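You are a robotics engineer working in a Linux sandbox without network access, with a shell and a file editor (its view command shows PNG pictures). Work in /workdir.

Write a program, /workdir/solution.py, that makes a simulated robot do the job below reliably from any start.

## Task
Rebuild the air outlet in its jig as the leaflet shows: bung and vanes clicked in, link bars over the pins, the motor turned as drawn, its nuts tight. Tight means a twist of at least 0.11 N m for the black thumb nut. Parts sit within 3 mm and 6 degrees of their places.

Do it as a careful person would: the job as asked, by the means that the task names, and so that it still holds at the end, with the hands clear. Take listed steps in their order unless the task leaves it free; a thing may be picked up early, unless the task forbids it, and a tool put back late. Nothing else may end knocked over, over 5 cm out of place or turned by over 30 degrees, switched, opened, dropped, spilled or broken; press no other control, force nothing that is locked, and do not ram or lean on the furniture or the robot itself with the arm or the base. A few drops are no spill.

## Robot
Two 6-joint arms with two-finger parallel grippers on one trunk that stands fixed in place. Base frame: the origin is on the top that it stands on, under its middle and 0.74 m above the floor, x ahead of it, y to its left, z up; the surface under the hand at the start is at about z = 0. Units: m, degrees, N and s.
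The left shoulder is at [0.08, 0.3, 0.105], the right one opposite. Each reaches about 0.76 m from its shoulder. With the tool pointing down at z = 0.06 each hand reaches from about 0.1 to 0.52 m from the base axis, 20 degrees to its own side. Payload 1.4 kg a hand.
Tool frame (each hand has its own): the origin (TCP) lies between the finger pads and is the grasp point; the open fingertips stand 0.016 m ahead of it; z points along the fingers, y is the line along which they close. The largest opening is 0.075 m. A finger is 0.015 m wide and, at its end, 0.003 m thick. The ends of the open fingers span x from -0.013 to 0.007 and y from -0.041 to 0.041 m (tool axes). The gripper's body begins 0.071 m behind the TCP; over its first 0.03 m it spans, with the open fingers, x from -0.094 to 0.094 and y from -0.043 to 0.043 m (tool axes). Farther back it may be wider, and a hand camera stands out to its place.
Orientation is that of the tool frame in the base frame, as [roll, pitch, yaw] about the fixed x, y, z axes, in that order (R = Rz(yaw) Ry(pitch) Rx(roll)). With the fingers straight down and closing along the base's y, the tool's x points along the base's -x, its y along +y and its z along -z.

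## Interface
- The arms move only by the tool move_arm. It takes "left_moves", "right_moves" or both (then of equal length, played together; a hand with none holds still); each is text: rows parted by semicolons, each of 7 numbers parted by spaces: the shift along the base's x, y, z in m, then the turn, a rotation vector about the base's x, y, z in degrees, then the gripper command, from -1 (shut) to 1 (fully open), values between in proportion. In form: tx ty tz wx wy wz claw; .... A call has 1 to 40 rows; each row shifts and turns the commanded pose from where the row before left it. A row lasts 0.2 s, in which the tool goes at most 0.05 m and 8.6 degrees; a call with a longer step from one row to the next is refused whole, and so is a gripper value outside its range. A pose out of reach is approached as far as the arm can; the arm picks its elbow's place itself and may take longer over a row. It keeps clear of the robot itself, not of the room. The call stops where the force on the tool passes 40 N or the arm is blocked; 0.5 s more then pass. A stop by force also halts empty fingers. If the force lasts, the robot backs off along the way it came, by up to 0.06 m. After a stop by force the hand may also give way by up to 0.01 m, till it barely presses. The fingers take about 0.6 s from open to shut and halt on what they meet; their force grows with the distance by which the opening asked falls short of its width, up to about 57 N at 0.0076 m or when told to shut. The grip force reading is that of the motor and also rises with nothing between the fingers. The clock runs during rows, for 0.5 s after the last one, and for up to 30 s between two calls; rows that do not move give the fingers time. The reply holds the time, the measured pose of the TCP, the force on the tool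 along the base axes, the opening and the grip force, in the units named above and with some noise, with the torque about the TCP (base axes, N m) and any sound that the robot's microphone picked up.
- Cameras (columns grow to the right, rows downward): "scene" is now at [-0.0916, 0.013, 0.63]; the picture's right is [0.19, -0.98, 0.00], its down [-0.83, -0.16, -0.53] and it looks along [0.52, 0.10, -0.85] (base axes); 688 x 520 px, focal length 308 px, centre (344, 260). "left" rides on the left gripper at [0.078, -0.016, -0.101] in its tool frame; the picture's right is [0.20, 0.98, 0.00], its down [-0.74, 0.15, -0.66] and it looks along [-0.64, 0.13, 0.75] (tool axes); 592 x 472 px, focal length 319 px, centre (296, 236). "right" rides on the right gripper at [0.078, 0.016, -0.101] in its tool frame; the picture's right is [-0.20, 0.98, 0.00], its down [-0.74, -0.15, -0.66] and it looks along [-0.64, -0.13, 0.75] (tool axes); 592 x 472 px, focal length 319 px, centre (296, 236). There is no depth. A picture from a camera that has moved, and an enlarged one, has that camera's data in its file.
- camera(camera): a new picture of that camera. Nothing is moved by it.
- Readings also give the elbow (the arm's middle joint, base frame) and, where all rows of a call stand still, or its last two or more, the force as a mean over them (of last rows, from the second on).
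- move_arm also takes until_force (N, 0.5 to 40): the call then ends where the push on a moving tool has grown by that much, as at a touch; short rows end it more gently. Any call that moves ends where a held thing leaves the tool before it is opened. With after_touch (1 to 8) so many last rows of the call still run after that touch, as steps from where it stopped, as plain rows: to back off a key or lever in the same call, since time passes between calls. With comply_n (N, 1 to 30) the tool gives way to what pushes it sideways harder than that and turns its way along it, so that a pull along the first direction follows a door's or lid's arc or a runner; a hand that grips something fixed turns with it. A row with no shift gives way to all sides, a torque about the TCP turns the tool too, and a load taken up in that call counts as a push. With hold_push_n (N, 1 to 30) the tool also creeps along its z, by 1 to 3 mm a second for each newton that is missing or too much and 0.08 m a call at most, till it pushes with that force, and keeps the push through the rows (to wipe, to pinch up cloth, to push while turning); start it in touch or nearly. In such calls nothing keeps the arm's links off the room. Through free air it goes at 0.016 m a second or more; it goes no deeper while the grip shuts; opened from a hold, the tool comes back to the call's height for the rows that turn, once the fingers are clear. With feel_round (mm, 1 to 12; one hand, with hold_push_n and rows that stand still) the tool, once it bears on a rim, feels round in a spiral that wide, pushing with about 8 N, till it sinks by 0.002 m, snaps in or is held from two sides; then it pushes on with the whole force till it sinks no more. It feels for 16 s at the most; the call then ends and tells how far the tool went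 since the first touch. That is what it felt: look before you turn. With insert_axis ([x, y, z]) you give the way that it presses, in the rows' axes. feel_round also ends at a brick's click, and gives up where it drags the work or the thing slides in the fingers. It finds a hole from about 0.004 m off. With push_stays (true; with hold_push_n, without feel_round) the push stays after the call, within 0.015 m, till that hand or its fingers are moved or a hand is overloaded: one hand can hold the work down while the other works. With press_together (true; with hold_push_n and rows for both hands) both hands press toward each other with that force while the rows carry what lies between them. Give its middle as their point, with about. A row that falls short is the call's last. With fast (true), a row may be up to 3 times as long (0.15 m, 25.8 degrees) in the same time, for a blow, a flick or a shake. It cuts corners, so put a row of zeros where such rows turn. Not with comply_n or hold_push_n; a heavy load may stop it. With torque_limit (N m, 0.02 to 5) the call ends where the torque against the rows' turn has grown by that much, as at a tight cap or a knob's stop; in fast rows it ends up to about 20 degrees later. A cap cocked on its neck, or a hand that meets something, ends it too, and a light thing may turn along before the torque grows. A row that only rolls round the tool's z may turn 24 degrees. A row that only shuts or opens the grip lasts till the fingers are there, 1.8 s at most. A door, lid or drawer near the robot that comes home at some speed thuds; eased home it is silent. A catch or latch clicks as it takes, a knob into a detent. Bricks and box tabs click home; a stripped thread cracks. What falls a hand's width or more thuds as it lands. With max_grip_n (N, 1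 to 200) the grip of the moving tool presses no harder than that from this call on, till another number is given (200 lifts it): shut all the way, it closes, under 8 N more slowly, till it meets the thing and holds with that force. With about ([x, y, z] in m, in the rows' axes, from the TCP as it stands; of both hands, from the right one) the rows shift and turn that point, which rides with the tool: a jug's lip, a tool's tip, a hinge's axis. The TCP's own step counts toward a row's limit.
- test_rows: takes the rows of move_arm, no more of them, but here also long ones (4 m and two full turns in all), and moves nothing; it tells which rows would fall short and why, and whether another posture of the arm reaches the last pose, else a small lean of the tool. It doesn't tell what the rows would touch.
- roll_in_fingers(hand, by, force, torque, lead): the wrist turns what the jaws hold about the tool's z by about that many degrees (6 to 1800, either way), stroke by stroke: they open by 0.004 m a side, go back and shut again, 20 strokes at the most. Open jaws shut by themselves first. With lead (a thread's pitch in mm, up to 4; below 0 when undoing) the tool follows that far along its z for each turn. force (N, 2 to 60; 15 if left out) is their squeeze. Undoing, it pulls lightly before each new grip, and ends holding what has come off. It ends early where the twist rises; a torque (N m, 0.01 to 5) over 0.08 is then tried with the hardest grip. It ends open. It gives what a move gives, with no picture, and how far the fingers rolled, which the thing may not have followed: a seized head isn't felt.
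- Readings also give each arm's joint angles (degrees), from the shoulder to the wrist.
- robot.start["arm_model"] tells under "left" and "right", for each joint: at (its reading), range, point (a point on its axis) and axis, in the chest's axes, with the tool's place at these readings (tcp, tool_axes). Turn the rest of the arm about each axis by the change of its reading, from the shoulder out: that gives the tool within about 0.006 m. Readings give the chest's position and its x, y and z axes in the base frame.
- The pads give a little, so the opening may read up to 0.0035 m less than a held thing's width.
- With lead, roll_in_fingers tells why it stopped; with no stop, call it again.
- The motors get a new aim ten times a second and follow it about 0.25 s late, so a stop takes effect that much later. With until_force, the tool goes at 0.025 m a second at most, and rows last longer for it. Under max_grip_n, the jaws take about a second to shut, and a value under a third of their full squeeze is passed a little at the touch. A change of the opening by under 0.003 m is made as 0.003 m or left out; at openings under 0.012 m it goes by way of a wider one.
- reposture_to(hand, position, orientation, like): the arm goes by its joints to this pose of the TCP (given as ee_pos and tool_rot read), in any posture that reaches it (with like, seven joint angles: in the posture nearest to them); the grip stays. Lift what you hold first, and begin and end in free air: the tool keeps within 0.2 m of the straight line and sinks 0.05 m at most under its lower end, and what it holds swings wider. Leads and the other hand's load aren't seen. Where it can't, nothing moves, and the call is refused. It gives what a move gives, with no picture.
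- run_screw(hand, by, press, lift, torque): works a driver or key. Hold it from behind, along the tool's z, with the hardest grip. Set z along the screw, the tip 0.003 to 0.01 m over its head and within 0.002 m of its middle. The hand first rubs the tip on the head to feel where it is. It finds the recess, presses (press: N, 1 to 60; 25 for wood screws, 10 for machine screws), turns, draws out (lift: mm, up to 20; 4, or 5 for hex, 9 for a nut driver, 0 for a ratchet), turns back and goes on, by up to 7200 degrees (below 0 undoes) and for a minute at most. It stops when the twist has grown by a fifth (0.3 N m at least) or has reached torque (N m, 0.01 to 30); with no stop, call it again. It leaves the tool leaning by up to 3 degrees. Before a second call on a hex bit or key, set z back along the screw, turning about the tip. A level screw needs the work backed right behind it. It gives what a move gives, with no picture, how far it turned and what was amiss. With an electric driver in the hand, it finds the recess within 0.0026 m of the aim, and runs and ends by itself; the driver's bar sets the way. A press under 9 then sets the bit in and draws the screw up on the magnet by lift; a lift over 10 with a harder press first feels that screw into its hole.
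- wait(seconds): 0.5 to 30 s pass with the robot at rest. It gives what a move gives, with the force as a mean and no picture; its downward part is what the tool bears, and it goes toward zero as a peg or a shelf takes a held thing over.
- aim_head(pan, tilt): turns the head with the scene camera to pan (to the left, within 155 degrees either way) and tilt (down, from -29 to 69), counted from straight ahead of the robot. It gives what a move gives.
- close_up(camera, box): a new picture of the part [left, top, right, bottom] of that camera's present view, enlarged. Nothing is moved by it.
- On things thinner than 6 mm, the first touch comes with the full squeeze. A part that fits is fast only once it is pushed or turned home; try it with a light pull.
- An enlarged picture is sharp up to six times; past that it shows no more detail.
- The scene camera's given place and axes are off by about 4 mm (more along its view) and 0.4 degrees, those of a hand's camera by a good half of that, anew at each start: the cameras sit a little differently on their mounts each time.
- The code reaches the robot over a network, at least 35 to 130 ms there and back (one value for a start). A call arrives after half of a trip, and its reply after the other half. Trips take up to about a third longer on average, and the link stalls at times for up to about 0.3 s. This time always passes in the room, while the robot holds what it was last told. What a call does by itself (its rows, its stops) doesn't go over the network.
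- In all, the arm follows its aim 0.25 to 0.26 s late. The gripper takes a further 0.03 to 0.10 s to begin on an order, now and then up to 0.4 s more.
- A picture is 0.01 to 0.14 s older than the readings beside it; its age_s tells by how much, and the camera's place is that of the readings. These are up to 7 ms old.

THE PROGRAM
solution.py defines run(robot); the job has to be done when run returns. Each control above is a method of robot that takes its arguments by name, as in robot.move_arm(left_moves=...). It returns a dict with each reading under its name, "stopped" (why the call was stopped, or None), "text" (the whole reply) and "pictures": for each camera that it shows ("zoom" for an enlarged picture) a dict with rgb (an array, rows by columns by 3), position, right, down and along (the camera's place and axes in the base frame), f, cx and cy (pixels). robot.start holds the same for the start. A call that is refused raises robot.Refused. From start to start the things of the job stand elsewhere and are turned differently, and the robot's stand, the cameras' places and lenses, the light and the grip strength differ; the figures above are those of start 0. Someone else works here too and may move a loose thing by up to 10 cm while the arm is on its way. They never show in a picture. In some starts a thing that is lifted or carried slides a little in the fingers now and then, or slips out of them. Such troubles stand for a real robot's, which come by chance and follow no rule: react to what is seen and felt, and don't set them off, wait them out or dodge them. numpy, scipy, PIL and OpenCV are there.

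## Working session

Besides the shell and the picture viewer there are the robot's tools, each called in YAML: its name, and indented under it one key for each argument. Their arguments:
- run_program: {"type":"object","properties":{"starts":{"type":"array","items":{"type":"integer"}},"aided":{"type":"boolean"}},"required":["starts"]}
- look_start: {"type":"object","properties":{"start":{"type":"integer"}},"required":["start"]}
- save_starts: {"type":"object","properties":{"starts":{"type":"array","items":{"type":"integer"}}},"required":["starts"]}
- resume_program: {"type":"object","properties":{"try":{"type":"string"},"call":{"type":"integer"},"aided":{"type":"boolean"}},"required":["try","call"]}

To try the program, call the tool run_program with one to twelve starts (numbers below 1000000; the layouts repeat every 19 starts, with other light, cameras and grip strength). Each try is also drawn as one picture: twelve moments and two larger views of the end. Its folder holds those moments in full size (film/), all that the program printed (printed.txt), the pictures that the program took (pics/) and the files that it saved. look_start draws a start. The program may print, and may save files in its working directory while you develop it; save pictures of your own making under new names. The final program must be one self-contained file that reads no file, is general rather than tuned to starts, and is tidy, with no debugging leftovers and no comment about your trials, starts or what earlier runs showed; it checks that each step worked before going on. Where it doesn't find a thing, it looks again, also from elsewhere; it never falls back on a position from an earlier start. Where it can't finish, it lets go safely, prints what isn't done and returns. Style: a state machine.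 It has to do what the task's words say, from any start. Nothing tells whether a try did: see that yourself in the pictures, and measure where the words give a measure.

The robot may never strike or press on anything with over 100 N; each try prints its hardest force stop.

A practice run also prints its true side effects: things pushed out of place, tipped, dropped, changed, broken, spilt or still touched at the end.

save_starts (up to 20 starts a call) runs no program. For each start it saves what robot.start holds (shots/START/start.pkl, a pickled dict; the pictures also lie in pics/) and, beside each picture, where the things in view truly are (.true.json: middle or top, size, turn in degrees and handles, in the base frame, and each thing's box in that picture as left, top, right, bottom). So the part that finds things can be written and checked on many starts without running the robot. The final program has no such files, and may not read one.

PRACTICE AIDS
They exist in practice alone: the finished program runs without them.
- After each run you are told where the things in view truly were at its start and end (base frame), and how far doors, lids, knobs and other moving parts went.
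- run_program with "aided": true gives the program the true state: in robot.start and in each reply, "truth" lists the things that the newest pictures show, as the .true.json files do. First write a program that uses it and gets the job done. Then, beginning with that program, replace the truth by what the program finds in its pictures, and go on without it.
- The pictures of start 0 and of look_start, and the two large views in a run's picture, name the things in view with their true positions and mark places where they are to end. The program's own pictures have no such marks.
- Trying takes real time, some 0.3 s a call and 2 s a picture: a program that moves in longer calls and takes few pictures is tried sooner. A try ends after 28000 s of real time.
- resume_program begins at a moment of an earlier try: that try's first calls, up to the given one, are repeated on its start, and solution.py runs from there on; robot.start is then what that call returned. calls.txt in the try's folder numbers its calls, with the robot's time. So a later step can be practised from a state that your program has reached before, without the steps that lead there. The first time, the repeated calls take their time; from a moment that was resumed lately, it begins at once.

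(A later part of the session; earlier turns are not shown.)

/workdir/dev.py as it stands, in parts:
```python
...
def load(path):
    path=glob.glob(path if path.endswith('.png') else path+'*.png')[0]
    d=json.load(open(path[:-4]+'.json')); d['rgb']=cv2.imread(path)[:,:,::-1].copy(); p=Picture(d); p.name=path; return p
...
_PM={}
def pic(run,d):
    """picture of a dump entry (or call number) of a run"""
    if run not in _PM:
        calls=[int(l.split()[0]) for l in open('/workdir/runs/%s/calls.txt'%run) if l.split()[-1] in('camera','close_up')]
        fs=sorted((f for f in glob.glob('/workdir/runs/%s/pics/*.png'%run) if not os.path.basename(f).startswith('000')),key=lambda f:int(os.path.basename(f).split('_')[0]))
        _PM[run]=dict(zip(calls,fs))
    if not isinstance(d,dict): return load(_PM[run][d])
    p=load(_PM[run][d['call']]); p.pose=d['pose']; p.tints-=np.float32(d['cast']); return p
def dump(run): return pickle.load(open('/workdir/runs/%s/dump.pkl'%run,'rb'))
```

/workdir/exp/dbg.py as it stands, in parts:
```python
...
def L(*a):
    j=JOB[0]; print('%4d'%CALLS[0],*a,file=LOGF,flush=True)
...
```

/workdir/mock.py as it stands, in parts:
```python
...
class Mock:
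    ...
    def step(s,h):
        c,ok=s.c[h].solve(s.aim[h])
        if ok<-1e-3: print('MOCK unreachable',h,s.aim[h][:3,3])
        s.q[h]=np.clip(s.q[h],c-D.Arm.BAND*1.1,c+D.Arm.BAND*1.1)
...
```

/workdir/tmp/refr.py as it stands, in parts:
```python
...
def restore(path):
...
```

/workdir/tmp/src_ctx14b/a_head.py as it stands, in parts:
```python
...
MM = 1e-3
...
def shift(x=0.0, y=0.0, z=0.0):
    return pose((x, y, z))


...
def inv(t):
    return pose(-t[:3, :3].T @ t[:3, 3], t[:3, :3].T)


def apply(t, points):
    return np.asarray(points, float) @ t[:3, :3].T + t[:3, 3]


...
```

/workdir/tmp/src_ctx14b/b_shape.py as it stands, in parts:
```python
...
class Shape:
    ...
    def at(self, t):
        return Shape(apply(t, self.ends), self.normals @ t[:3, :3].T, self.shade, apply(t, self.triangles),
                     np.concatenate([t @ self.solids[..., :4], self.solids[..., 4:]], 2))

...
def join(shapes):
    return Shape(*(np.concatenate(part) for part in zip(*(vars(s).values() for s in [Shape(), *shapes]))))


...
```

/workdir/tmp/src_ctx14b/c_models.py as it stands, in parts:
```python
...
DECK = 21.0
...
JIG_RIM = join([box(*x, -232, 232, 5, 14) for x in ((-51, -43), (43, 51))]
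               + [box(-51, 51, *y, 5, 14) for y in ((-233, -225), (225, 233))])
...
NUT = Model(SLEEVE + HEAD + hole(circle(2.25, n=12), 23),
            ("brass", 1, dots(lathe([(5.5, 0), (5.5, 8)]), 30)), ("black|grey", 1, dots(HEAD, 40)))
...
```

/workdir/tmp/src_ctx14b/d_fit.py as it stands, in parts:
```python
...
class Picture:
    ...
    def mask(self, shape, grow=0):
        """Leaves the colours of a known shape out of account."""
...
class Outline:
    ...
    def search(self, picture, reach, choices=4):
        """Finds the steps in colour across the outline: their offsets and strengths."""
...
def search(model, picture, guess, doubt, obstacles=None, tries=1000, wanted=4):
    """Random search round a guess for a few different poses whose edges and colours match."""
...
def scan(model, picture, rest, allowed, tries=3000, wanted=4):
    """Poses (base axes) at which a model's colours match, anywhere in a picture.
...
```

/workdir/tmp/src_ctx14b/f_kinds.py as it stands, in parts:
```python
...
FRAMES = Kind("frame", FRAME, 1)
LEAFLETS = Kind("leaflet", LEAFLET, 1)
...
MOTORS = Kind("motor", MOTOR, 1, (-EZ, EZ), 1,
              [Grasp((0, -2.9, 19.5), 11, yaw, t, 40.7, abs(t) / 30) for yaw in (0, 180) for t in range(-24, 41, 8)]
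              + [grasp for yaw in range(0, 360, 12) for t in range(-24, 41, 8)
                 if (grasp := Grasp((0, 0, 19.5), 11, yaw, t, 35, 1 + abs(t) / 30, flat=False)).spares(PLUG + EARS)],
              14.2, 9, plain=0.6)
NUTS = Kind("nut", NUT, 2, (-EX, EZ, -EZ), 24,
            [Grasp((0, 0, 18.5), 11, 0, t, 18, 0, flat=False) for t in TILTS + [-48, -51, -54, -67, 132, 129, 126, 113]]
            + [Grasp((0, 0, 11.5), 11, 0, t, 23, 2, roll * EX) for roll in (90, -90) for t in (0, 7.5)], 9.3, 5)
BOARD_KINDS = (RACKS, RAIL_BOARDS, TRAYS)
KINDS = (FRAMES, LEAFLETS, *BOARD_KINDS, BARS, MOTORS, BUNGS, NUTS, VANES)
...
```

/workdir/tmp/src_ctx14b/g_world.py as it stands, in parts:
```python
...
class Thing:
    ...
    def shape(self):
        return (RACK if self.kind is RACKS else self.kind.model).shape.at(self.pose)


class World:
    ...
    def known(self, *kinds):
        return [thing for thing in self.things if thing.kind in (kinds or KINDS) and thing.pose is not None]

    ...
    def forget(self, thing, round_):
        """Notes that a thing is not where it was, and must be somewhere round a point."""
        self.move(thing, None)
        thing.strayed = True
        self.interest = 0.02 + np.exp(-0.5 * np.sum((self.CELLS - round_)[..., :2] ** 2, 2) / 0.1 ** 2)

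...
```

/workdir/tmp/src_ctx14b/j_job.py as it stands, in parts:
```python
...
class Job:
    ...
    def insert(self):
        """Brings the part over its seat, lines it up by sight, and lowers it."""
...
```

```bash
cd /workdir && cat > tmp/c70b.py <<'E'
import sys; sys.path.insert(0,'/workdir/tmp'); sys.argv=['x']
from refr import *
np.set_printoptions(precision=1,suppress=True,linewidth=200)
run='036_start70'; j=restore('runs/%s/snap0408.z'%run); w=j.world; t=j.step.thing; w.forget(t,t.middle)
ims=[]
for d in dump(run):
    if d['what']=='survey' and 408<d['call']<440:
        row=[]
        for label,grounds,rim_,grow in (('now',(*BOARD_KINDS,FRAMES),1,4),('norim',(*BOARD_KINDS,FRAMES),0,4),('neither',(*BOARD_KINDS,FRAMES,MOTORS),0,4),('same',tuple(k for k in KINDS if k not in (NUTS,LEAFLETS)),0,4)):
            pic(run,d['call']); p=load(dev._PM[run][d['call']]); p.tints-=np.float32(d['cast']); p.pose=d['pose']
            p.covered=np.unpackbits(d['covered'])[:p.covered.size].reshape(p.covered.shape).copy()
            others=[o.shape() for o in w.known() if o.kind not in grounds]+[JIG_RIM.at(o.pose) for o in w.known(FRAMES)][:rim_]
            p.mask(join(others).at(inv(p.pose)),grow*MM)
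            rests=[shift(z=h*MM)@r for r in NUTS.rests for h in (0,DECK)]
            f=sorted([h for r in rests for h in scan(NUT,p,r,w.inside)],key=lambda h:-h[0])[:3]
            print(d['call'],label,*['%.2f %s'%(s,apply(g,NUTS.middle)*1000) for s,g in f])
E
python3 tmp/c70b.py; grep -n "survey\|find\|FIND" runs/036_start70/log.txt | sed -n '/^[0-9]*: *4[0-9][0-9]/p' | head -40
```

```text
412 now 0.35 [ 395.1 -521.3   11.5] 0.35 [ 479.7 -236.1    8.9] 0.35 [ 446.9 -238.1   32.5]
412 norim 0.95 [ 366.1 -296.1    8.9] 0.93 [ 350.9 -290.8   29.9] 0.84 [ 372.5 -297.4    8.9]
412 neither 0.96 [ 367.3 -297.     8.9] 0.92 [ 350.9 -291.    29.9] 0.91 [ 368.3 -279.8    8.9]
412 same 0.96 [ 367.4 -296.8    8.9] 0.92 [ 350.4 -290.7   29.9] 0.91 [ 369.2 -280.6    8.9]
414 now 0.37 [ 460.1 -223.6   29.9] 0.35 [ 469.4 -220.9    8.9] 0.35 [ 489.4 -233.1   11.5]
414 norim 0.37 [ 489.9 -238.8    8.9] 0.35 [ 462.  -220.7   29.9] 0.35 [ 471.4 -216.9    8.9]
414 neither 0.38 [ 490.3 -239.5    8.9] 0.37 [ 464.7 -222.6   29.9] 0.35 [ 476.5 -233.1    8.9]
414 same 0.38 [ 490.4 -239.3    8.9] 0.35 [ 457.  -220.    29.9] 0.35 [ 456.9 -207.7   29.9]
416 now 0.39 [ 458.2 -126.2    8.9] 0.38 [ 475.9 -188.2    8.9] 0.38 [ 439.2 -141.9   29.9]
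416 norim 0.83 [ 369.2 -285.1    8.9] 0.75 [ 353.2 -288.1   29.9] 0.60 [ 362.2 -283.    11.5]
416 neither 0.81 [ 368.9 -285.1    8.9] 0.72 [ 353.7 -289.9   29.9] 0.58 [ 364.5 -280.8   11.5]
416 same 0.82 [ 369.4 -285.1    8.9] 0.71 [ 353.2 -288.3   29.9] 0.58 [ 364.5 -280.1   11.5]
418 now 0.23 [ 303.2 -506.9    8.9] 0.22 [ 309.2 -493.    29.9] 0.20 [ 379.9 -510.3   11.5]
418 norim 0.22 [ 303.2 -511.1    8.9] 0.21 [ 309.3 -496.9   29.9] 0.20 [ 379.5 -510.5   11.5]
418 neither 0.25 [ 303.2 -507.2    8.9] 0.25 [ 309.3 -490.    29.9] 0.22 [ 310.3 -510.9   29.9]
418 same 0.24 [ 303.1 -506.9    8.9] 0.21 [ 309.4 -496.7   29.9] 0.20 [ 379.8 -510.4   11.5]
421 now 0.39 [459.9  67.7   8.9] 0.39 [437.7  61.9  29.9] 0.39 [450.1  66.6   8.9]
421 norim 0.39 [463.7  74.8  11.5] 0.39 [436.5  61.8  29.9] 0.39 [451.3  66.4   8.9]
421 neither 0.39 [464.   75.5  11.5] 0.39 [451.8  66.7   8.9] 0.39 [460.   68.    8.9]
421 same 0.39 [441.9  69.4  32.5] 0.39 [438.2  62.2  29.9] 0.39 [459.4  67.7   8.9]
423 now 0.34 [ 446.2 -121.7   11.5] 0.34 [ 436.9 -144.1   32.5] 0.32 [ 446.  -122.4    8.9]
423 norim 0.36 [ 456.5 -120.8    8.9] 0.36 [ 444.4 -145.6   29.9] 0.34 [ 435.4 -144.9   32.5]
423 neither 0.35 [ 444.5 -145.7   29.9] 0.35 [ 454.9 -121.3    8.9] 0.34 [ 448.4 -120.5   11.5]
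423 same 0.34 [ 448.4 -120.6   11.5] 0.34 [ 438.  -144.3   32.5] 0.33 [ 443.6 -146.7   29.9]
425 now
425 norim
425 neither
425 same
426 now 0.44 [ 365.9 -292.4    8.9] 0.43 [ 361.  -291.5   29.9] 0.40 [ 362.6 -294.4    8.9]
426 norim 0.46 [ 361.4 -292.5    8.9] 0.45 [ 355.1 -290.2   29.9] 0.38 [ 352.5 -293.9    8.9]
426 neither 0.47 [ 361.2 -292.7    8.9] 0.46 [ 354.8 -292.3   29.9] 0.37 [ 360.1 -297.1    8.9]
426 same 0.43 [ 359.1 -294.8    8.9] 0.43 [ 354.8 -291.8   29.9] 0.37 [ 360.  -291.     8.9]
428 now 0.40 [ 450.3 -204.2   11.5] 0.39 [ 453.7 -205.8   11.5] 0.39 [ 408.2 -203.    32.5]
428 norim 0.40 [ 408.3 -200.2   32.5] 0.39 [ 339.7 -276.9   32.5] 0.39 [ 394.8 -290.2   11.5]
428 neither 0.40 [ 450.1 -200.3   11.5] 0.40 [ 450.8 -204.    11.5] 0.39 [ 390.2 -295.1    8.9]
428 same 0.39 [ 394.5 -290.4   11.5] 0.39 [ 362.8 -282.7   32.5] 0.38 [ 355.4 -286.9   29.9]
430 now 0.52 [ 265.9 -464.2    8.9] 0.49 [ 248.  -457.2   29.9] 0.48 [ 258.7 -462.2    8.9]
430 norim 0.52 [ 266.1 -464.2    8.9] 0.48 [ 247.3 -457.3   29.9] 0.48 [ 258.9 -462.4    8.9]
430 neither 0.51 [ 265.9 -463.9    8.9] 0.49 [ 247.7 -457.2   29.9] 0.48 [ 258.6 -462.1    8.9]
430 same 0.51 [ 265.7 -464.1    8.9] 0.49 [ 248.  -457.4   29.9] 0.48 [ 258.8 -462.     8.9]
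435 now
435 norim
435 neither
435 same
439 now 0.38 [455.6 138.3  29.9] 0.37 [465.2 140.1   8.9] 0.37 [450.2 145.2  32.5]
439 norim 0.38 [457.  137.6  29.9] 0.38 [474.4 140.6   8.9] 0.37 [464.5 140.7   8.9]
439 neither 0.39 [470.1 140.7   8.9] 0.38 [455.8 138.3  29.9] 0.38 [452.1 144.2  32.5]
439 same 0.39 [468.9 140.7   8.9] 0.38 [463.  137.7  29.9] 0.38 [463.2 146.5  11.5]
518: 411 nut 1 find t772 real1024 right F[0.5 0.3 0.7] gap 36.0
520: 412   survey right [ 240.9 -251.4  177.4] walls [ 800. -700.  520.] lost ['nut']
522: 414   survey right [211.7 -63.5 238.8] walls [ 800. -700.  520.] lost ['nut']
524: 416   survey right [ 195.8 -322.8  236.3] walls [ 800. -700.  520.] lost ['nut']
526: 418   survey right [ 364.4 -343.1  234.7] walls [ 800. -700.  520.] lost ['nut']
528: 421   survey right [169.8   4.  269.3] walls [ 800. -700.  520.] lost ['nut']
530: 423   survey right [ 309.7 -415.9  267.9] walls [ 800. -700.  520.] lost ['nut']
532: 425   survey right [ 228.7 -220.   229. ] walls [ 800. -700.  520.] lost ['nut']
533: 426   survey scene [  32.2 -276.8 1111.7] walls [ 800. -700.  520.] lost ['nut']
535: 428   survey right [  36.8 -198.8  234.4] walls [ 800. -700.  520.] lost ['nut']
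537: 430   survey right [  83.7 -392.7  238.2] walls [ 800. -720.  520.] lost ['nut']
545: 435   survey right [ 406.7 -203.7  268.8] walls [ 800. -720.  520.] lost ['nut']
547: 439   survey left [356.3 126.5 241.9] walls [ 800. -720.  520.] lost ['nut']
549: 441   survey left [297.7 245.2 270.3] walls [ 800. -720.  520.] lost ['nut']
551: 443   survey left [-13.3 144.7 269.2] walls [ 800. -720.  520.] lost ['nut']
553: 445   survey left [196.5 288.6 240.7] walls [ 800. -720.  520.] lost ['nut']
555: 447   survey left [379.  287.4 270.1] walls [ 800. -720.  520.] lost ['nut']
557: 449   survey left [135.9   3.3 268.9] walls [ 800. -720.  520.] lost ['nut']
559: 451   survey left [200.6 225.2 234.8] walls [ 800. -720.  520.] lost ['nut']
561: 455   survey right [ 335.5 -508.   269.8] walls [ 820. -720.  520.] lost ['nut']
563: 457   survey right [ 178.9 -462.5  230.8] walls [ 820. -720.  520.] lost ['nut']
565: 459   survey right [ 228.  -244.2  229.6] walls [ 820. -720.  520.] lost ['nut']
573: 461 nut 1 find t925 real1173 right F[-2.7  0.  -1.7] gap 36.0
575: 462   survey right [ 228.1 -244.2  229.6] walls [ 820. -720.  520.] lost ['nut']
579: 465   survey right [ 272.3 -463.9  269.1] walls [ 820. -720.  520.] lost ['nut']
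581: 467   survey right [169.8   0.8 271.3] walls [ 820. -720.  520.] lost ['nut']
583: 469   survey right [ 368.  -283.3  266.4] walls [ 820. -720.  520.] lost ['nut']
585: 471   survey right [ 250.6 -241.8  268.9] walls [ 820. -720.  520.] lost ['nut']
587: 474   survey right [ 218.5 -440.4  229.2] walls [ 820. -740.  520.] lost ['nut']
589: 476   survey right [ 421.8 -284.2  267.6] walls [ 820. -740.  520.] lost ['nut']
590: 477   survey scene [  32.2 -276.8 1111.7] walls [ 820. -740.  520.] lost ['nut']
592: 479   survey right [  65.9 -125.9  269.6] walls [ 820. -740.  520.] lost ['nut']
598: 483   survey right [  18.2 -516.7  230. ] walls [ 820. -740.  520.] lost ['nut']
604: 487   survey right [ 151.1 -285.5  268.9] walls [ 820. -740.  520.] lost ['nut']
606: 491   survey left [268.1 235.9 269. ] walls [ 820. -740.  520.] lost ['nut']
608: 493   survey left [331.2 273.  239.5] walls [ 820. -740.  520.] lost ['nut']
610: 496   survey left [238.2  46.8 241.3] walls [ 820. -740.  520.] lost ['nut']
612: 498   survey left [ 80.8 121.6 271.9] walls [ 820. -740.  520.] lost ['nut']
```

```bash
cd /workdir && python3 - <<'E'
import re,glob,numpy as np
rows=[]
for f in sorted(glob.glob('runs/03[136]_start*/log.txt')):
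    name=None; L=open(f).read().split('\n')
    for i,l in enumerate(L):
        m=re.match(r'\s*(\d+) (\S.*?) (\w+) t\d+ real',l)
        if m: name,state=m.group(2),m.group(3)
        m=re.match(r'\s*(\d+)\s+held (.*) shift \[(.*?)\] \[(.*?)\] (\w+)',l)
        if m:
            fs=[tuple(map(float,x.split('/'))) for x in m.group(2).split()]; sc=[a+.5*b-.045*k for k,(a,b) in enumerate(fs)]
            k=int(np.argmax(sc)); sh=np.array(m.group(3).split(),float); ro=np.array(m.group(4).split(),float); kind=name.rstrip(' 0123456789')
            if k>0 and np.linalg.norm(ro)>4:
                nxt=next((x for x in L[i:i+60] if 'press 4' in x),''); o=re.search(r'off \[(.*?)\]',nxt)
                print(kind,f[5:16],state,m.group(1),m.group(2),k,'gain',round(sc[k]+.045*k-sc[0],2),sh.tolist(),ro.tolist(),o and o.group(1))
E
grep -n "held" exp/dbg.py
```

```text
drain bung 031_start47 insert 58 0.48/0.81 0.90/0.83 0.88/0.83 1 gain 0.43 [2.3, 10.0, 2.1] [0.9, -9.7, -0.0]  0.5 -0.2  1.9
nut 031_start55 set_down 361 0.78/0.71 0.90/0.70 0.92/0.79 2 gain 0.18 [-0.1, -0.1, -1.2] [-0.3, -0.1, -4.5] -0.4  0.8 -0.4
nut 033_start60 set_down 468 0.87/0.79 0.94/0.84 0.90/0.83 1 gain 0.09 [-0.2, 0.2, 0.1] [0.4, -0.2, 4.9] 0.5 1.9 1.1
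nut 036_start70 insert 373 0.92/0.26 0.98/0.25 1 gain 0.05 [0.7, 3.8, -3.2] [-0.1, 7.8, 0.0]  0.5 -0.6  2.8
nut 036_start74 set_down 475 0.75/0.68 0.89/0.68 0.90/0.77 2 gain 0.2 [0.4, 0.2, 2.3] [-0.2, 0.0, -9.8]  0.3 -0.   3.8
55:    L('   held',' '.join('%.2f/%.2f'%(x[3].support,x[3].colour) for x in fs),'shift',(h.placed()[:3,3]-(h.arm.tool()@H)[:3,3])*1000,rotvec(inv(H)@h.pose)/DEG,note('held',p,(fs[0][0].shape,inv(s.eye.mount)@h.pose)))
56:    DUMP.append(dict(what='held',call=p.call,eye=p.eye.name,cast=p.eye.cast,pose=p.pose,kind=h.thing.kind.name,H0=H,H=h.pose,mount=s.eye.mount,gap=h.arm.gap,pads=h.grasp.pads,grasp=h.grasp.pose)); return r
```

```bash
cd /workdir && grep -n -i -B3 -A3 "blocked" runs/036_start70/log.txt | cut -c1-260 | head -70; grep -il "blocked" runs/03[136]_start*/printed.txt; cat runs/036_start70/printed.txt | tail -20
```

```text
635- 522       steer [-0.9 -0.3  4.5] off [-0.8 -0.3  4.6] [ 0.1 -0.2 -0.1] F[-1.3 -0.7  7.8] gap 16.3
636- 523       press 3 off [-0.9 -0.6  3.8] [-0.  -0.1 -0.1] F[-1.1  0.7  8.3] gap 16.3
637- 523 nut 1 release t1104 real1331 right off [-0.9 -0.6  3.8] [-0.  -0.1 -0.1] F[-1.1  0.7  8.3] gap 16.3
638: 525    !! None stopped in row 7 (right hand): the arm was blocked; the commanded pose is now the measured one
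639- 527       steer [-0.4  1.2 -2.1] F[ 0.  -3.   0.9] gap 36.4
640- 527 nut 1 plan t1110 real1334 right F[ 0.  -3.   0.9] gap 36.4
641- 527   move right final w18 cost 2.5 to [ 352.2 -266.4   25.9] lean 39>51
--
648- 535       steer [0.6 0.4 0.1] F[-0.2  0.3  1.2] gap 36.4
649- 536    fit nut OK sup 0.73 n115 col 0.46 sh 1.00 at [ 160.3 -561.6   16.5] yaw -5 up 0.02 moved [ 0.3  0.1  3.8 -0.3  1.1 -0.1] n145
650- 537       steer [-0.9 -0.1  0.2] F[-1.7  0.1  1.8] gap 36.4
651: 539    !! None stopped in row 7 (right hand): the arm was blocked; the commanded pose is now the measured one
652: 540   SETBACK Stopped('stopped in row 7 (right hand): the arm was blocked; the commanded pose is now the measured one')
653- 540 nut 1 recover t1133 real1350 right off [-179.9 -296.6   10.4] [-91.1 -51.6  90.2] F[ 0.6 -0.6  0.1] gap 16.3
654- 540 nut 1 plan t1133 real1350 right off [-179.9 -296.6   10.4] [-91.1 -51.6  90.2] F[ 0.6 -0.6  0.1] gap 16.3
655- 540   move right final w18 cost 0.6 to [ 352.2 -266.4   25.9] lean 39>51
--
746- 638       steer [-0.5 -1.3 -3.1] F[0.1 0.4 2.2] gap 35.8
747- 639    fit nut OK sup 0.67 n112 col 0.46 sh 1.00 at [157.4  58.7   9.9] yaw 80 up 0.00 moved [ 1.   2.4  2.4  0.2  0.3 -0.1] n157
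748- 640       steer [-0.2  1.   0.4] F[ 0.2 -2.7 -0.5] gap 35.8
749: 642    !! None stopped in row 7 (right hand): the arm was blocked; the commanded pose is now the measured one
750: 643   SETBACK Stopped('stopped in row 7 (right hand): the arm was blocked; the commanded pose is now the measured one')
751- 643 nut 2 recover t1447 real1700 right off [-140.7  336.     2.6] [  29.3  110.3 -109.5] F[-0.6 -0.1  0.6] gap 16.3
752- 643 nut 2 plan t1447 real1700 right off [-140.7  336.     2.6] [  29.3  110.3 -109.5] F[-0.6 -0.1  0.6] gap 16.3
753- 643   move right final w18 cost 0.1 to [ 298.2 -266.3   25.9] lean 36>54
runs/031_start51/printed.txt
runs/036_start70/printed.txt
nut 1, press: it stands 4 mm over its seat and 1 mm beside it
nut 1, wind: the fingers shut to 0.0 mm
nut 1: it is not where it was
nut 1, find: it is not found
nut 1, pick: stopped in row 7 (right hand): the arm was blocked; the commanded pose is now the measured one
nut 2, pick: stopped in row 7 (right hand): the arm was blocked; the commanded pose is now the measured one
The outlet is rebuilt.
calls 731 real 2092
```

```bash
cd /workdir && cat src/e_arm.py
```

```text
# ----------------------------------------------------------------------------- arms

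class Setback(Exception):
    """Something did not go as it should."""


class Stopped(Setback):
    """The robot ended a move early."""


class Chain:
    """Kinematics of one arm.  The methods take any number of postures at once."""

    USED = [0, 1, 3, 4, 5, 6]
    JOINTS = np.array([(0, 0, 0), (20, 0, 105), (20, 0, 369), (-40, 0, 614), (-40, 0, 688), (-40, 0, 688)]) * MM
    WRIST = np.array([-44, 0, -166.3]) * MM

    def __init__(self, start, side, foot=np.eye(4), tip=np.eye(4)):
        model = start["arm_model"][side]
        self.sign = 1 if side == "left" else -1
        self.range = np.radians(model["range"])[self.USED]
        self.foot = shift(*np.round(model["point"][0][:2], 3)) @ foot
        self.points = apply(self.foot, self.JOINTS)
        self.axes = np.array([-self.sign * EZ, EY, EY, EY, -self.sign * EX, EY]) @ self.foot[:3, :3].T
        self.upright = self.foot @ pose(self.JOINTS[5], rot(self.sign * EX * 90 * DEG)) @ pose(-self.WRIST) @ tip
        self.twists = np.zeros((6, 4, 4))
        self.twists[:, :3, :3] = np.cross(np.eye(3), self.axes[:, None])
        self.twists[:, :3, 3] = np.cross(self.points, self.axes)

    def links(self, q):
        """How each link has moved from the upright posture."""
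        angle = np.asarray(q)[..., None, None]
        t = np.eye(4) + np.sin(angle) * self.twists + (1 - np.cos(angle)) * (self.twists @ self.twists)
        for k in range(1, 6):
            t[..., k, :, :] = t[..., k - 1, :, :] @ t[..., k, :, :]
        return t

    def tool(self, q):
        return self.links(q)[..., 5, :, :] @ self.upright

    def joints(self, links):
        return np.einsum("...kij,kj->...ki", links[..., :3, :3], self.points) + links[..., :3, 3]

    def jacobian(self, q):
        links = self.links(q)
        tool = links[..., 5, :, :] @ self.upright
        axes = np.einsum("...kij,kj->...ki", links[..., :3, :3], self.axes)
        swing = np.cross(axes, tool[..., None, :3, 3] - self.joints(links))
        return tool, np.concatenate([swing, axes], -1).swapaxes(-1, -2)

    def balls(self, q, gap, load=np.zeros((0, 4))):
        """Middles and radii of the balls that cover the arm, its gripper and a load (balls in tool axes)."""
        links = self.links(q)
        frames = [links[..., k, :, :] @ self.foot for k in range(5)] + [links[..., 5, :, :] @ self.upright]
        groups = [np.multiply(g, (MM, MM * self.sign, MM, MM)) for g in LINK_BALLS + [GRIPPER_BALLS]]
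        groups += [FINGER_BALLS, load]
        middles = [g[:, :3] @ t[..., :3, :3].swapaxes(-1, -2) + t[..., None, :3, 3]
                   for g, t in zip(groups, frames + frames[-1:] * 2)]
        middles[6] += np.multiply.outer(gap, np.sign(FINGER_BALLS[:, 1:2]) / 2) * frames[5][..., None, :3, 1]
        return np.concatenate(middles, -2), np.concatenate(groups)[:, 3]

    def solve(self, goals):
        """Joint angles for tool poses, elbow up, and how far they keep from their limits."""
        moved = inv(self.foot) @ goals @ inv(self.upright) @ self.foot
        x, y, z = np.moveaxis(moved[..., :3, :3] @ self.JOINTS[5] + moved[..., :3, 3], -1, 0)
        bearing = np.arctan2(y, x)
        c, s = np.cos(bearing)[..., None], np.sin(bearing)[..., None]
        first, second, third = np.moveaxis(moved[..., :3, :3], -2, 0) * -self.sign
        first, second = c * first + s * second, c * second - s * first
        pitch = np.arctan2(first[..., 1], third[..., 1])
        sway = np.arccos(np.clip(-self.sign * second[..., 1], -1, 1))
        roll = np.arctan2(second[..., 0], -second[..., 2])
        shoulder, elbow, knuckle, wrist = self.JOINTS[1:5] @ (1, 0, 1j)
        upper, fore = elbow - shoulder, knuckle - elbow
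        reach = np.hypot(x, y) + 1j * z - (wrist - knuckle) * np.exp(-1j * pitch) - shoulder
        cosine = (abs(reach) ** 2 - abs(upper) ** 2 - abs(fore) ** 2) / abs(2 * upper * fore)
        bend = np.angle(fore / upper) + np.arccos(np.clip(cosine, -1, 1))
        lean = np.angle((upper + fore * np.exp(-1j * bend)) / reach)
        q = np.stack([-self.sign * bearing, lean, bend, wrap(pitch - lean - bend), sway, roll], -1)
        room = np.minimum(q - self.range[:, 0], self.range[:, 1] - q).min(-1)
        return q, np.minimum(room, 2 * (0.96 - cosine))


class Calibration:
    """How an arm differs from its readings, learnt from its camera's views of the frame.

    The unknowns, six each: the place of its foot, that of its tip, the joints' offsets,
    their sag, which grows with the tool's lever, and a rest that fades as the arm moves on.
    """

    PLAY = np.array([0.19, 0.07, 0.07, 0.07, 0.16, 0.08]) * DEG
    REST = 0.16 * DEG
    NOISE = spread(0.05, 0.05, 0.05, 0.02, 0.02, 0.02)

    def __init__(self, start, side):
        self.start, self.side = start, side
        self.chain = Chain(start, side)
        self.foot = self.chain.foot
        self.x = np.zeros(30)
        self.doubt = block_diag(spread(11, 11, 7, 0.7, 0.7, 0.9), spread(0.5, 0.5, 0.5, 0.2, 0.2, 0.2),
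                                *(np.eye(6) * v ** 2 for v in (2 * DEG, 1.5 * DEG, self.REST)))
        self.slack = np.zeros(6)

    def error(self, q, slack):
        offsets, sag, rest = self.x[12:].reshape(3, 6)
        return offsets + sag * self.chain.jacobian(q)[1][..., 2, :] + rest - self.PLAY * slack

    def moved(self, by):
        self.slack = np.clip(self.slack + by / self.PLAY, -1, 1)
        kept = np.exp(-np.abs(by).max() / (30 * DEG))
        self.x[24:] *= kept
        self.doubt[24:] *= kept
        self.doubt[:, 24:] *= kept
        self.doubt[24:, 24:] += np.eye(6) * (1 - kept ** 2) * self.REST ** 2

    def expect(self, q, mount, thing):
        """A thing's pose in the camera's axes, and how it changes with the unknowns."""
        def motion(origin):
            return adjoint(inv(thing) @ origin)

        tool, jacobian = self.chain.jacobian(q + self.error(q, self.slack))
        joints = motion(pose(tool[:3, 3])) @ jacobian
        return inv(tool @ mount) @ thing, -np.hstack([motion(self.foot), motion(tool), joints,
                                                      joints * jacobian[2], joints])

    def observe(self, q, mount, frame, fit):
        noise, before = fit.covariance + self.NOISE, self.x
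        for _ in range(3):
            seen, slope = self.expect(q, mount, frame)
            gain = self.doubt @ slope.T @ np.linalg.inv(slope @ self.doubt @ slope.T + noise)
            self.x = before + gain @ (as_six(inv(seen) @ fit.pose) + slope @ (self.x - before))
            self.chain = Chain(self.start, self.side, offset(self.x[:6]), offset(self.x[6:12]))
        self.chain.range += np.clip(self.x[12:18, None], (0, -np.inf), (np.inf, 0))
        self.doubt = self.doubt - gain @ slope @ self.doubt
        self.doubt = (self.doubt + self.doubt.T) / 2


class Arm:
    """One arm: what it reads, what it was last told, and how its joints trail that.

    A joint comes to rest a dead band short of its aim, so each aim is set that much
    ahead of the angle wanted.  The band and a bias are learnt from every free move.
    Tool poses given to or by an arm are true ones, as far as the calibration knows.
    """

    BAND = np.array([0.5, 1.1, 1.0, 1.5, 1.15, 0.95]) * DEG
    STIFFNESS = np.array([80, 80, 80, 10, 10, 10])

    def __init__(self, robot, side):
        self.robot, self.side = robot, side
        self.motors, self.calibration = Chain(robot.start, side), Calibration(robot.start, side)
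        self.q, self.claw = np.radians(robot.start[side + "_joint angles"])[Chain.USED], 1.0
        self.lag = np.c_[np.zeros(6), self.BAND]
        self.lag_doubt = np.eye(2) * (self.BAND[:, None, None] * 0.4) ** 2
        self.hold, self.clicked, self.trail, self.mishaps = None, False, [], []
        self.take(robot.start)
        self.aim = self.motors.tool(self.q)

    def take(self, reply):
        """Takes the readings; the finer ones of the tool's place sharpen the angles."""
        q = np.radians(reply[self.side + "_joint angles"])[Chain.USED]
        tool, jacobian = self.motors.jacobian(q)
        swing, miss = jacobian[:3], reply[self.side + "_ee_pos"] - tool[:3, 3]
        self.set_angles(q + swing.T @ np.linalg.solve(swing @ swing.T + 0.02 * np.eye(3), miss))
        self.gap = reply[self.side + "_finger_gap"]
        self.torque = np.array(reply[self.side + "_wrist_torque"])
        self.clicked |= any(word in str(reply.get("heard")) for word in ("snap", "click"))
        self.reply = reply

    def set_angles(self, q):
        self.calibration.moved(q - self.q)
        self.q = q

    @property
    def chain(self):
        return self.calibration.chain

    def true_angles(self):
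        return self.q + self.calibration.error(self.q, self.calibration.slack)

    def tool(self):
        return self.chain.tool(self.true_angles())

    def balls(self):
        return self.chain.balls(self.true_angles(), self.gap)

    def postures(self, tools):
        path, room = self.chain.solve(np.array(tools))
        if room.min() < 0:
            raise Setback("the %s arm does not reach there" % self.side)
        return path

    def steer(self, goal, step=6 * MM, **options):
        """Moves the tool along a straight line."""
        first = self.tool()
        move, twist = goal[:3, 3] - first[:3, 3], rotvec(goal @ inv(first))
        n = int(max(np.linalg.norm(move) / step, np.linalg.norm(twist) * 0.2 / step)) + 1
        self.follow(self.postures([pose(first[:3, 3] + s * move, rot(s * twist) @ first[:3, :3])
                                   for s in np.arange(1, n + 1) / n]), **options)

    def approach(self, goal, run_up, distance, angle, tries=3):
        """Steers to a pose.  Joints stick in small moves, so a miss is mended with a new run-up."""
        for k in range(tries):
            if close_to(self.tool(), goal, distance, angle):
                break
            if np.linalg.norm(goal[:3, 3] - self.tool()[:3, 3]) < 0.6 * np.linalg.norm(run_up) or k:
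                self.steer(pose(-run_up) @ goal)
            self.steer(goal)

    def travel(self, way):
        """Goes from posture to posture, slowing down at each."""
        path = []
        for a, b in zip(way, way[1:]):
            tips = self.chain.tool(np.linspace(a, b, 6))[:, :3, 3]
            length = np.linalg.norm(np.diff(tips, axis=0), axis=1).sum()
            s = np.linspace(0, 1, int(max(length / 0.022, np.abs(b - a).max() / (5 * DEG))) + 3)[1:, None]
            path += list(a + (b - a) * (s - 0.11 * np.sin(2 * np.pi * s)))
        self.follow(np.array(path), rest=3)

    def send(self, aims, **options):
        """Moves the aim through some poses, in rows that are rounded as the robot rounds them."""
        rows = []
        for aim in aims:
            move, twist = aim[:3, 3] - self.aim[:3, 3], rotvec(aim @ inv(self.aim)) / DEG
            n = int(max(np.linalg.norm(move) / 0.048, np.linalg.norm(twist) / 8.3)) + 1
            row = np.r_[(move / n).round(4), (twist / n).round(2), self.claw]
            rows += [" ".join("%.4f" % v for v in row)] * n
            self.aim = pose(self.aim[:3, 3] + n * row[:3], rot(n * row[3:6] * DEG) @ self.aim[:3, :3])
        for k in range(0, len(rows), 40):
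            self.take(self.robot.move_arm(**{self.side + "_moves": ";".join(rows[k:k + 40])}, **options))
            trouble = self.reply["stopped"] or ("out of reach" in self.reply["text"] and "a pose is out of reach")
            if trouble:
                self.reset_aim()
                raise Stopped(trouble)

    def reset_aim(self):
        """Sets the aim to where the tool is; after a stop of either arm it is no longer known."""
        self.aim = self.motors.tool(self.q)
        with suppress(self.robot.Refused):
            self.take(self.robot.reposture_to(
                hand=self.side, position=self.aim[:3, 3].tolist(), like=self.reply[self.side + "_joint angles"],
                orientation=Rotation.from_matrix(self.aim[:3, :3]).as_euler("xyz", degrees=True).tolist()))
        self.lag[:, 0] = 0

    def give(self, q, force, point):
        """How far the aims have to lead the joints for a force (N) at a point."""
        tool, jacobian = self.chain.jacobian(q)
        return jacobian.T @ np.r_[force, np.cross(point - tool[:3, 3], force)] / self.STIFFNESS

    def follow(self, path, rest=2, free=True, give=0, **options):
        """Goes through true postures, with all joints starting and arriving together."""
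        begin = self.true_angles()
        steps = np.diff(np.vstack([begin, path]), axis=0)
        ways = np.clip(steps * min(len(steps), 4) / (0.12 * DEG), -1, 1) ** 3
        slack = self.calibration.slack + (ways - self.calibration.slack) * np.abs(ways)
        angles = path - self.calibration.error(self.q + path - begin, slack)
        leads = self.lag[:, 0] + self.lag[:, 1] * ways + give
        aims = np.vstack([self.q + leads[0], angles + leads] + [angles[-1] + leads[-1]] * rest)
        aims = np.clip(aims, *(self.motors.range + (0.01, -0.01)).T)
        before = self.q
        self.send(self.motors.tool(aims), **options)
        if free and np.abs(angles[-1] - self.q).max() > 4 * DEG:
            self.mishaps.append(path[-1])
            self.reset_aim()
        elif free:
            last_leg = np.abs(np.sum(steps * (np.cumprod((steps * steps[-1] > 0)[::-1], 0)[::-1]), 0))
            self.learn(aims[-1], ways[-1], np.minimum(last_leg, np.abs(self.q - before) + last_leg / 2),
                       np.abs(steps).sum(0))

    def press(self, goal, force, point=None):
        """Leans on something: aims as far past a tool pose as gives a force (N) at a point."""
        wanted = self.postures(goal)
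        give = self.give(wanted, force, goal[:3, 3] if point is None else point)
        ways = np.linalg.lstsq(self.chain.jacobian(wanted)[1], np.r_[unit(force), 0, 0, 0], rcond=0.01)[0] * 2 * MM
        lead = self.lag[:, 0] + self.lag[:, 1] * np.clip(ways / (0.12 * DEG), -1, 1) ** 3
        aim = self.motors.tool(self.q + wanted - self.true_angles() + give + lead)
        self.send([self.aim @ offset(as_six(inv(self.aim) @ aim) * s) for s in (1 / 3, 2 / 3, 1, 1)])

    def learn(self, aim, ways, last_leg, travel):
        for j in range(6):
            doubt, h = self.lag_doubt[j], np.array([1.0, ways[j]])
            doubt += np.diag([0.02, 0.015]) * self.BAND[j] ** 2 * min(travel[j] / (5 * DEG) + 0.15, 1.5)
            if abs(ways[j]) == 1 and last_leg[j] > 0.15 * DEG:
                noise = (0.1 * self.BAND[j]) ** 2 * (1 + (0.5 * DEG / last_leg[j]) ** 2)
                miss = aim[j] - self.q[j] - h @ self.lag[j]
                gain = doubt @ h / max(h @ doubt @ h + noise, (miss / 3) ** 2)
                self.lag[j] += gain * miss
                doubt -= np.outer(gain, h @ doubt)
        self.lag[:, 1] = np.clip(self.lag[:, 1], 0.3 * self.BAND, 2.2 * self.BAND)

    def grip(self, gap, **options):
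        """Sets the fingers.  If something keeps them from opening, they are not left to bear on it."""
        self.claw = float(np.clip(2 * gap / OPEN - 1, -1, 1))
        self.send([self.aim] * 2, **options)
        if 5 * MM < self.gap < min(gap, OPEN) - 3.5 * MM:
            self.grip(self.gap - 2.5 * MM)


class Eye:
    """A camera.  On a hand, its true place follows from the calibration and from its fingers."""

    def __init__(self, robot, name, arm=None):
        self.robot, self.name, self.arm = robot, name, arm
        self.whole = Picture(robot.start["pictures"][name])
        self.cast = self.whole.cast()
        if arm:
            self.mount = self.told_mount = inv(arm.motors.tool(arm.q)) @ self.whole.pose
            self.whole.mask(fingers(0.04).at(inv(self.mount)), 5 * MM)

    def pose(self):
        return self.arm.tool() @ self.mount if self.arm else self.whole.pose

    def look(self, points=None, most=4.0):
        """A new picture, enlarged so far that it just holds the points (base axes)."""
        size = self.whole.size
        if points is not None:
            pixels = np.clip(self.whole.project(apply(inv(self.pose()), points)), 0, size)
            low, high = pixels.min(0), pixels.max(0)
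            half = size / 2 * max(np.max((high - low) / size), 1 / most)
            middle = np.clip((low + high) / 2, half, size - half)
        if points is None or half[0] > 0.45 * size[0]:
            picture = Picture(self.robot.camera(camera=self.name)["pictures"][self.name])
        else:
            frame = [int(v) for v in np.r_[middle - half, middle + half]]
            picture = Picture(self.robot.close_up(camera=self.name, box=frame)["pictures"]["zoom"])
        picture.tints -= np.float32(self.cast)
        if self.arm:
            self.arm.set_angles(self.arm.motors.solve(picture.pose @ inv(self.told_mount))[0])
            picture.pose = self.pose()
            picture.hide(fingers(self.arm.gap).at(inv(self.mount)))
        return picture

    def find_mount(self):
        """Finds where the camera sits from its view of the open fingers."""
        shape, told = fingers(self.arm.gap), inv(self.told_mount)
        picture = self.look(apply(self.arm.tool(), np.array([(0, -52, 22), (0, 52, 22), (0, 0, -20)]) * MM))
        picture.cover = Shape()
        doubt = spread(2.5, 2.5, 2.5, 0.25, 0.25, 0.25)
        fits = [fit_shape(shape, picture, told @ shift(*start), doubt, None, (20, 12, 8, 4, 3), told)
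                for start in 3 * MM * np.vstack([(0, 0, 0), np.eye(3), -np.eye(3)])]
        fit = max(fits, key=lambda f: f.support)
        if fit.support > 0.6:
            self.mount = inv(fit.pose)
        return fit.support > 0.6

    def find_frame(self, picture, model, frame, obstacles):
        """Fits the frame in a picture just taken and, if it fits, learns from that."""
        calibration = self.arm.calibration
        guess, slope = calibration.expect(self.arm.q, self.mount, frame)
        fit = fit_frame(model, picture, guess, slope @ calibration.doubt @ slope.T + calibration.NOISE, obstacles)
        if fit.merit < 0.6 or fit.count < 80:
            return False
        calibration.observe(self.arm.q, self.mount, frame, fit)
        picture.pose = self.pose()
        return True
```

```bash
cd /workdir && grep -n -E "^ *(52[3-7]|53[6-9]|540|541|64[0-4])[ .:]" runs/036_start70/calls.txt | cut -c1-420; ls runs/036_start70 | grep -v "^n[0-9]\|^snap" | head -20; sed -n 640,664p runs/036_start70/log.txt | cut -c1-220; sed -n 738,765p runs/036_start70/log.txt | cut -c1-220
```

```text
523:523 1103.7 s move_arm
524:524 1104.9 s move_arm
525:525 1107.4 s move_arm
526:526 1108.2 s reposture_to
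527:527 1109.5 s move_arm
536:536 1126.9 s close_up
537:537 1128.9 s move_arm
538:538 1130.1 s move_arm
539:539 1132.6 s move_arm
540:540 1133.4 s reposture_to
541:541 1142.8 s move_arm
640:640 1443.0 s move_arm
641:641 1444.1 s move_arm
642:642 1446.6 s move_arm
643:643 1447.4 s reposture_to
644:644 1456.9 s move_arm
calls.txt
dump.pkl
film
film.png
leaf.png
log.txt
pics
printed.txt
solution.py
 527 nut 1 plan t1110 real1334 right F[ 0.  -3.   0.9] gap 36.4
 527   move right final w18 cost 2.5 to [ 352.2 -266.4   25.9] lean 39>51
 527 nut 1 pick t1110 real1334 right F[ 0.  -3.   0.9] gap 36.4
 531    fit nut OK sup 0.91 n101 col 0.44 sh 1.00 at [ 160.5 -562.8   17. ] yaw -31 up 0.02 moved [ 7.8 -3.  -0.5 -0.9  1.2 -0.7] n143
 531 nut 1 plan t1121 real1341 right F[ 0.7 -0.4  1.7] gap 36.4
 531   move right final w18 cost 1.9 to [ 352.2 -266.4   25.9] lean 39>51
 531 nut 1 pick t1121 real1341 right F[ 0.7 -0.4  1.7] gap 36.4
 534    fit nut OK sup 0.86 n95 col 0.45 sh 1.00 at [ 164.1 -561.8   16. ] yaw -146 up -0.02 moved [-0.7  1.1 -3.6  0.5 -1.3 -0.9] n144
 535       steer [0.6 0.4 0.1] F[-0.2  0.3  1.2] gap 36.4
 536    fit nut OK sup 0.73 n115 col 0.46 sh 1.00 at [ 160.3 -561.6   16.5] yaw -5 up 0.02 moved [ 0.3  0.1  3.8 -0.3  1.1 -0.1] n145
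 537       steer [-0.9 -0.1  0.2] F[-1.7  0.1  1.8] gap 36.4
 539    !! None stopped in row 7 (right hand): the arm was blocked; the commanded pose is now the measured one
 540   SETBACK Stopped('stopped in row 7 (right hand): the arm was blocked; the commanded pose is now the measured one')
 540 nut 1 recover t1133 real1350 right off [-179.9 -296.6   10.4] [-91.1 -51.6  90.2] F[ 0.6 -0.6  0.1] gap 16.3
 540 nut 1 plan t1133 real1350 right off [-179.9 -296.6   10.4] [-91.1 -51.6  90.2] F[ 0.6 -0.6  0.1] gap 16.3
 540   move right final w18 cost 0.6 to [ 352.2 -266.4   25.9] lean 39>51
 540 nut 1 insert t1133 real1350 right off [-179.9 -296.6   10.4] [-91.1 -51.6  90.2] F[ 0.6 -0.6  0.1] gap 16.3
 543    frame True 0.87 n210 m0.82 tcp moved [ 0.4  1.  -0.4] [ 0.4  0.2 -0.2] 
 543    held 0.93/0.28 0.91/0.29 0.91/0.29 shift [-0.2  0.1  0.5] [-0.3  1.2 -0. ] n146
 544       steer [ 0.7 -0.9  2.4] off [ 1.  -1.  15.7] [-0.4 -0.6 -0.1] F[-0.4 -1.9  0.5] gap 16.3
 545    frame True 0.85 n177 m0.79 tcp moved [-0.9  0.3 -1.5] [-0.   0.2  0.1] n147
 545    held 0.98/0.31 0.98/0.31 shift [-0.1 -0.1  0.1] [-0.  -0.2 -0. ] n148
 546       steer [-1.1 -0.2 -1.1] off [-1.3 -0.3  0.9] [-0.1  0.4 -0.1] F[-1.  -3.1  2.5] gap 16.3
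 547       press 4 off [-0.4 -1.5 -0.8] [-0.6  0.2 -0.3] F[-0.8 -1.2  6.3] gap 16.3
 547 nut 1 press t1152 real1371 right off [-0.4 -1.5 -0.8] [-0.6  0.2 -0.3] F[-0.8 -1.2  6.3] gap 16.3
 631       steer [-0.5  0.6  1.4] off [-0.5  0.7  1.5] [ 0.2 -0.   0.1] F[ 0.3 -4.5  0.3] gap 16.8
 632       press 3 off [-0.5  0.8  0.5] [ 0.2 -0.   0.1] F[0.  0.3 6.3] gap 16.8
 632 nut 2 release t1430 real1687 right off [-0.5  0.8  0.5] [ 0.2 -0.   0.1] F[0.  0.3 6.3] gap 16.8
 634       steer [ 0.8  2.2 -4.6] F[-0.1  0.7 -2.8] gap 35.8
 634 nut 2 plan t1433 real1689 right F[-0.1  0.7 -2.8] gap 35.8
 634   move right final w18 cost 1.5 to [ 298.2 -266.3   25.9] lean 36>54
 634 nut 2 pick t1433 real1689 right F[-0.1  0.7 -2.8] gap 35.8
 637    fit nut OK sup 0.83 n97 col 0.55 sh 1.00 at [159.7  61.1   8.8] yaw -102 up -0.03 moved [ 0.3  0.4 -1.1  0.6 -2.   0.4] n156
 638       steer [-0.5 -1.3 -3.1] F[0.1 0.4 2.2] gap 35.8
 639    fit nut OK sup 0.67 n112 col 0.46 sh 1.00 at [157.4  58.7   9.9] yaw 80 up 0.00 moved [ 1.   2.4  2.4  0.2  0.3 -0.1] n157
 640       steer [-0.2  1.   0.4] F[ 0.2 -2.7 -0.5] gap 35.8
 642    !! None stopped in row 7 (right hand): the arm was blocked; the commanded pose is now the measured one
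 643   SETBACK Stopped('stopped in row 7 (right hand): the arm was blocked; the commanded pose is now the measured one')
 643 nut 2 recover t1447 real1700 right off [-140.7  336.     2.6] [  29.3  110.3 -109.5] F[-0.6 -0.1  0.6] gap 16.3
 643 nut 2 plan t1447 real1700 right off [-140.7  336.     2.6] [  29.3  110.3 -109.5] F[-0.6 -0.1  0.6] gap 16.3
 643   move right final w18 cost 0.1 to [ 298.2 -266.3   25.9] lean 36>54
 643 nut 2 insert t1447 real1700 right off [-140.7  336.     2.6] [  29.3  110.3 -109.5] F[-0.6 -0.1  0.6] gap 16.3
 646    frame True 0.94 n146 m0.77 tcp moved [-0.9  5.   2. ] [ 0.9 -0.1  0.5] 
 646    held 0.98/0.38 1.00/0.39 1.00/0.39 shift [-0.1  0.1 -0.4] [-0.3  1.  -0. ] n158
 647       steer [ 0.7 -1.1  1.6] off [ 0.9 -1.4 14.9] [-0.6 -0.4 -0. ] F[ 1.4 -1.5  0.6] gap 16.3
 648    frame True 0.86 n103 m0.70 tcp moved [-2.2  1.5 -2.2] [0.1 0.6 0.3] 
 648    held 0.97/0.32 1.00/0.33 shift [ 0.  -0.  -0.2] [-0.  -0.1 -0. ] n159
 649       steer [ 0.8 -0.6 -2.6] off [ 0.8 -0.6 19.6] [-0.1 -0.   0.2] F[ 0.1 -0.2 -2.5] gap 16.3
 650       steer [ 0.2 -0.7  0.5] off [ 0.4 -1.  13.7] [-0.7 -0.5  0.1] F[0.5 1.  2.2] gap 16.3
 651       steer [-0.9  1.3  0.5] off [-1.   1.4  2.5] [ 0.3  0.3 -0.1] F[-1.  -0.8  1.7] gap 16.3
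 652       press 4 off [ 0.5 -0.4 -0.8] [-0.2 -0.  -0.4] F[-0.1  0.4  3.1] gap 16.3
 652 nut 2 press t1470 real1727 right off [ 0.5 -0.4 -0.8] [-0.2 -0.  -0.4] F[-0.1  0.4  3.1] gap 16.3
 653       press 0 off [-0.7  0.9  0.3] [ 0.3  0.3 -0.1] F[-1.1 -0.7  0.9] gap 16.3
```

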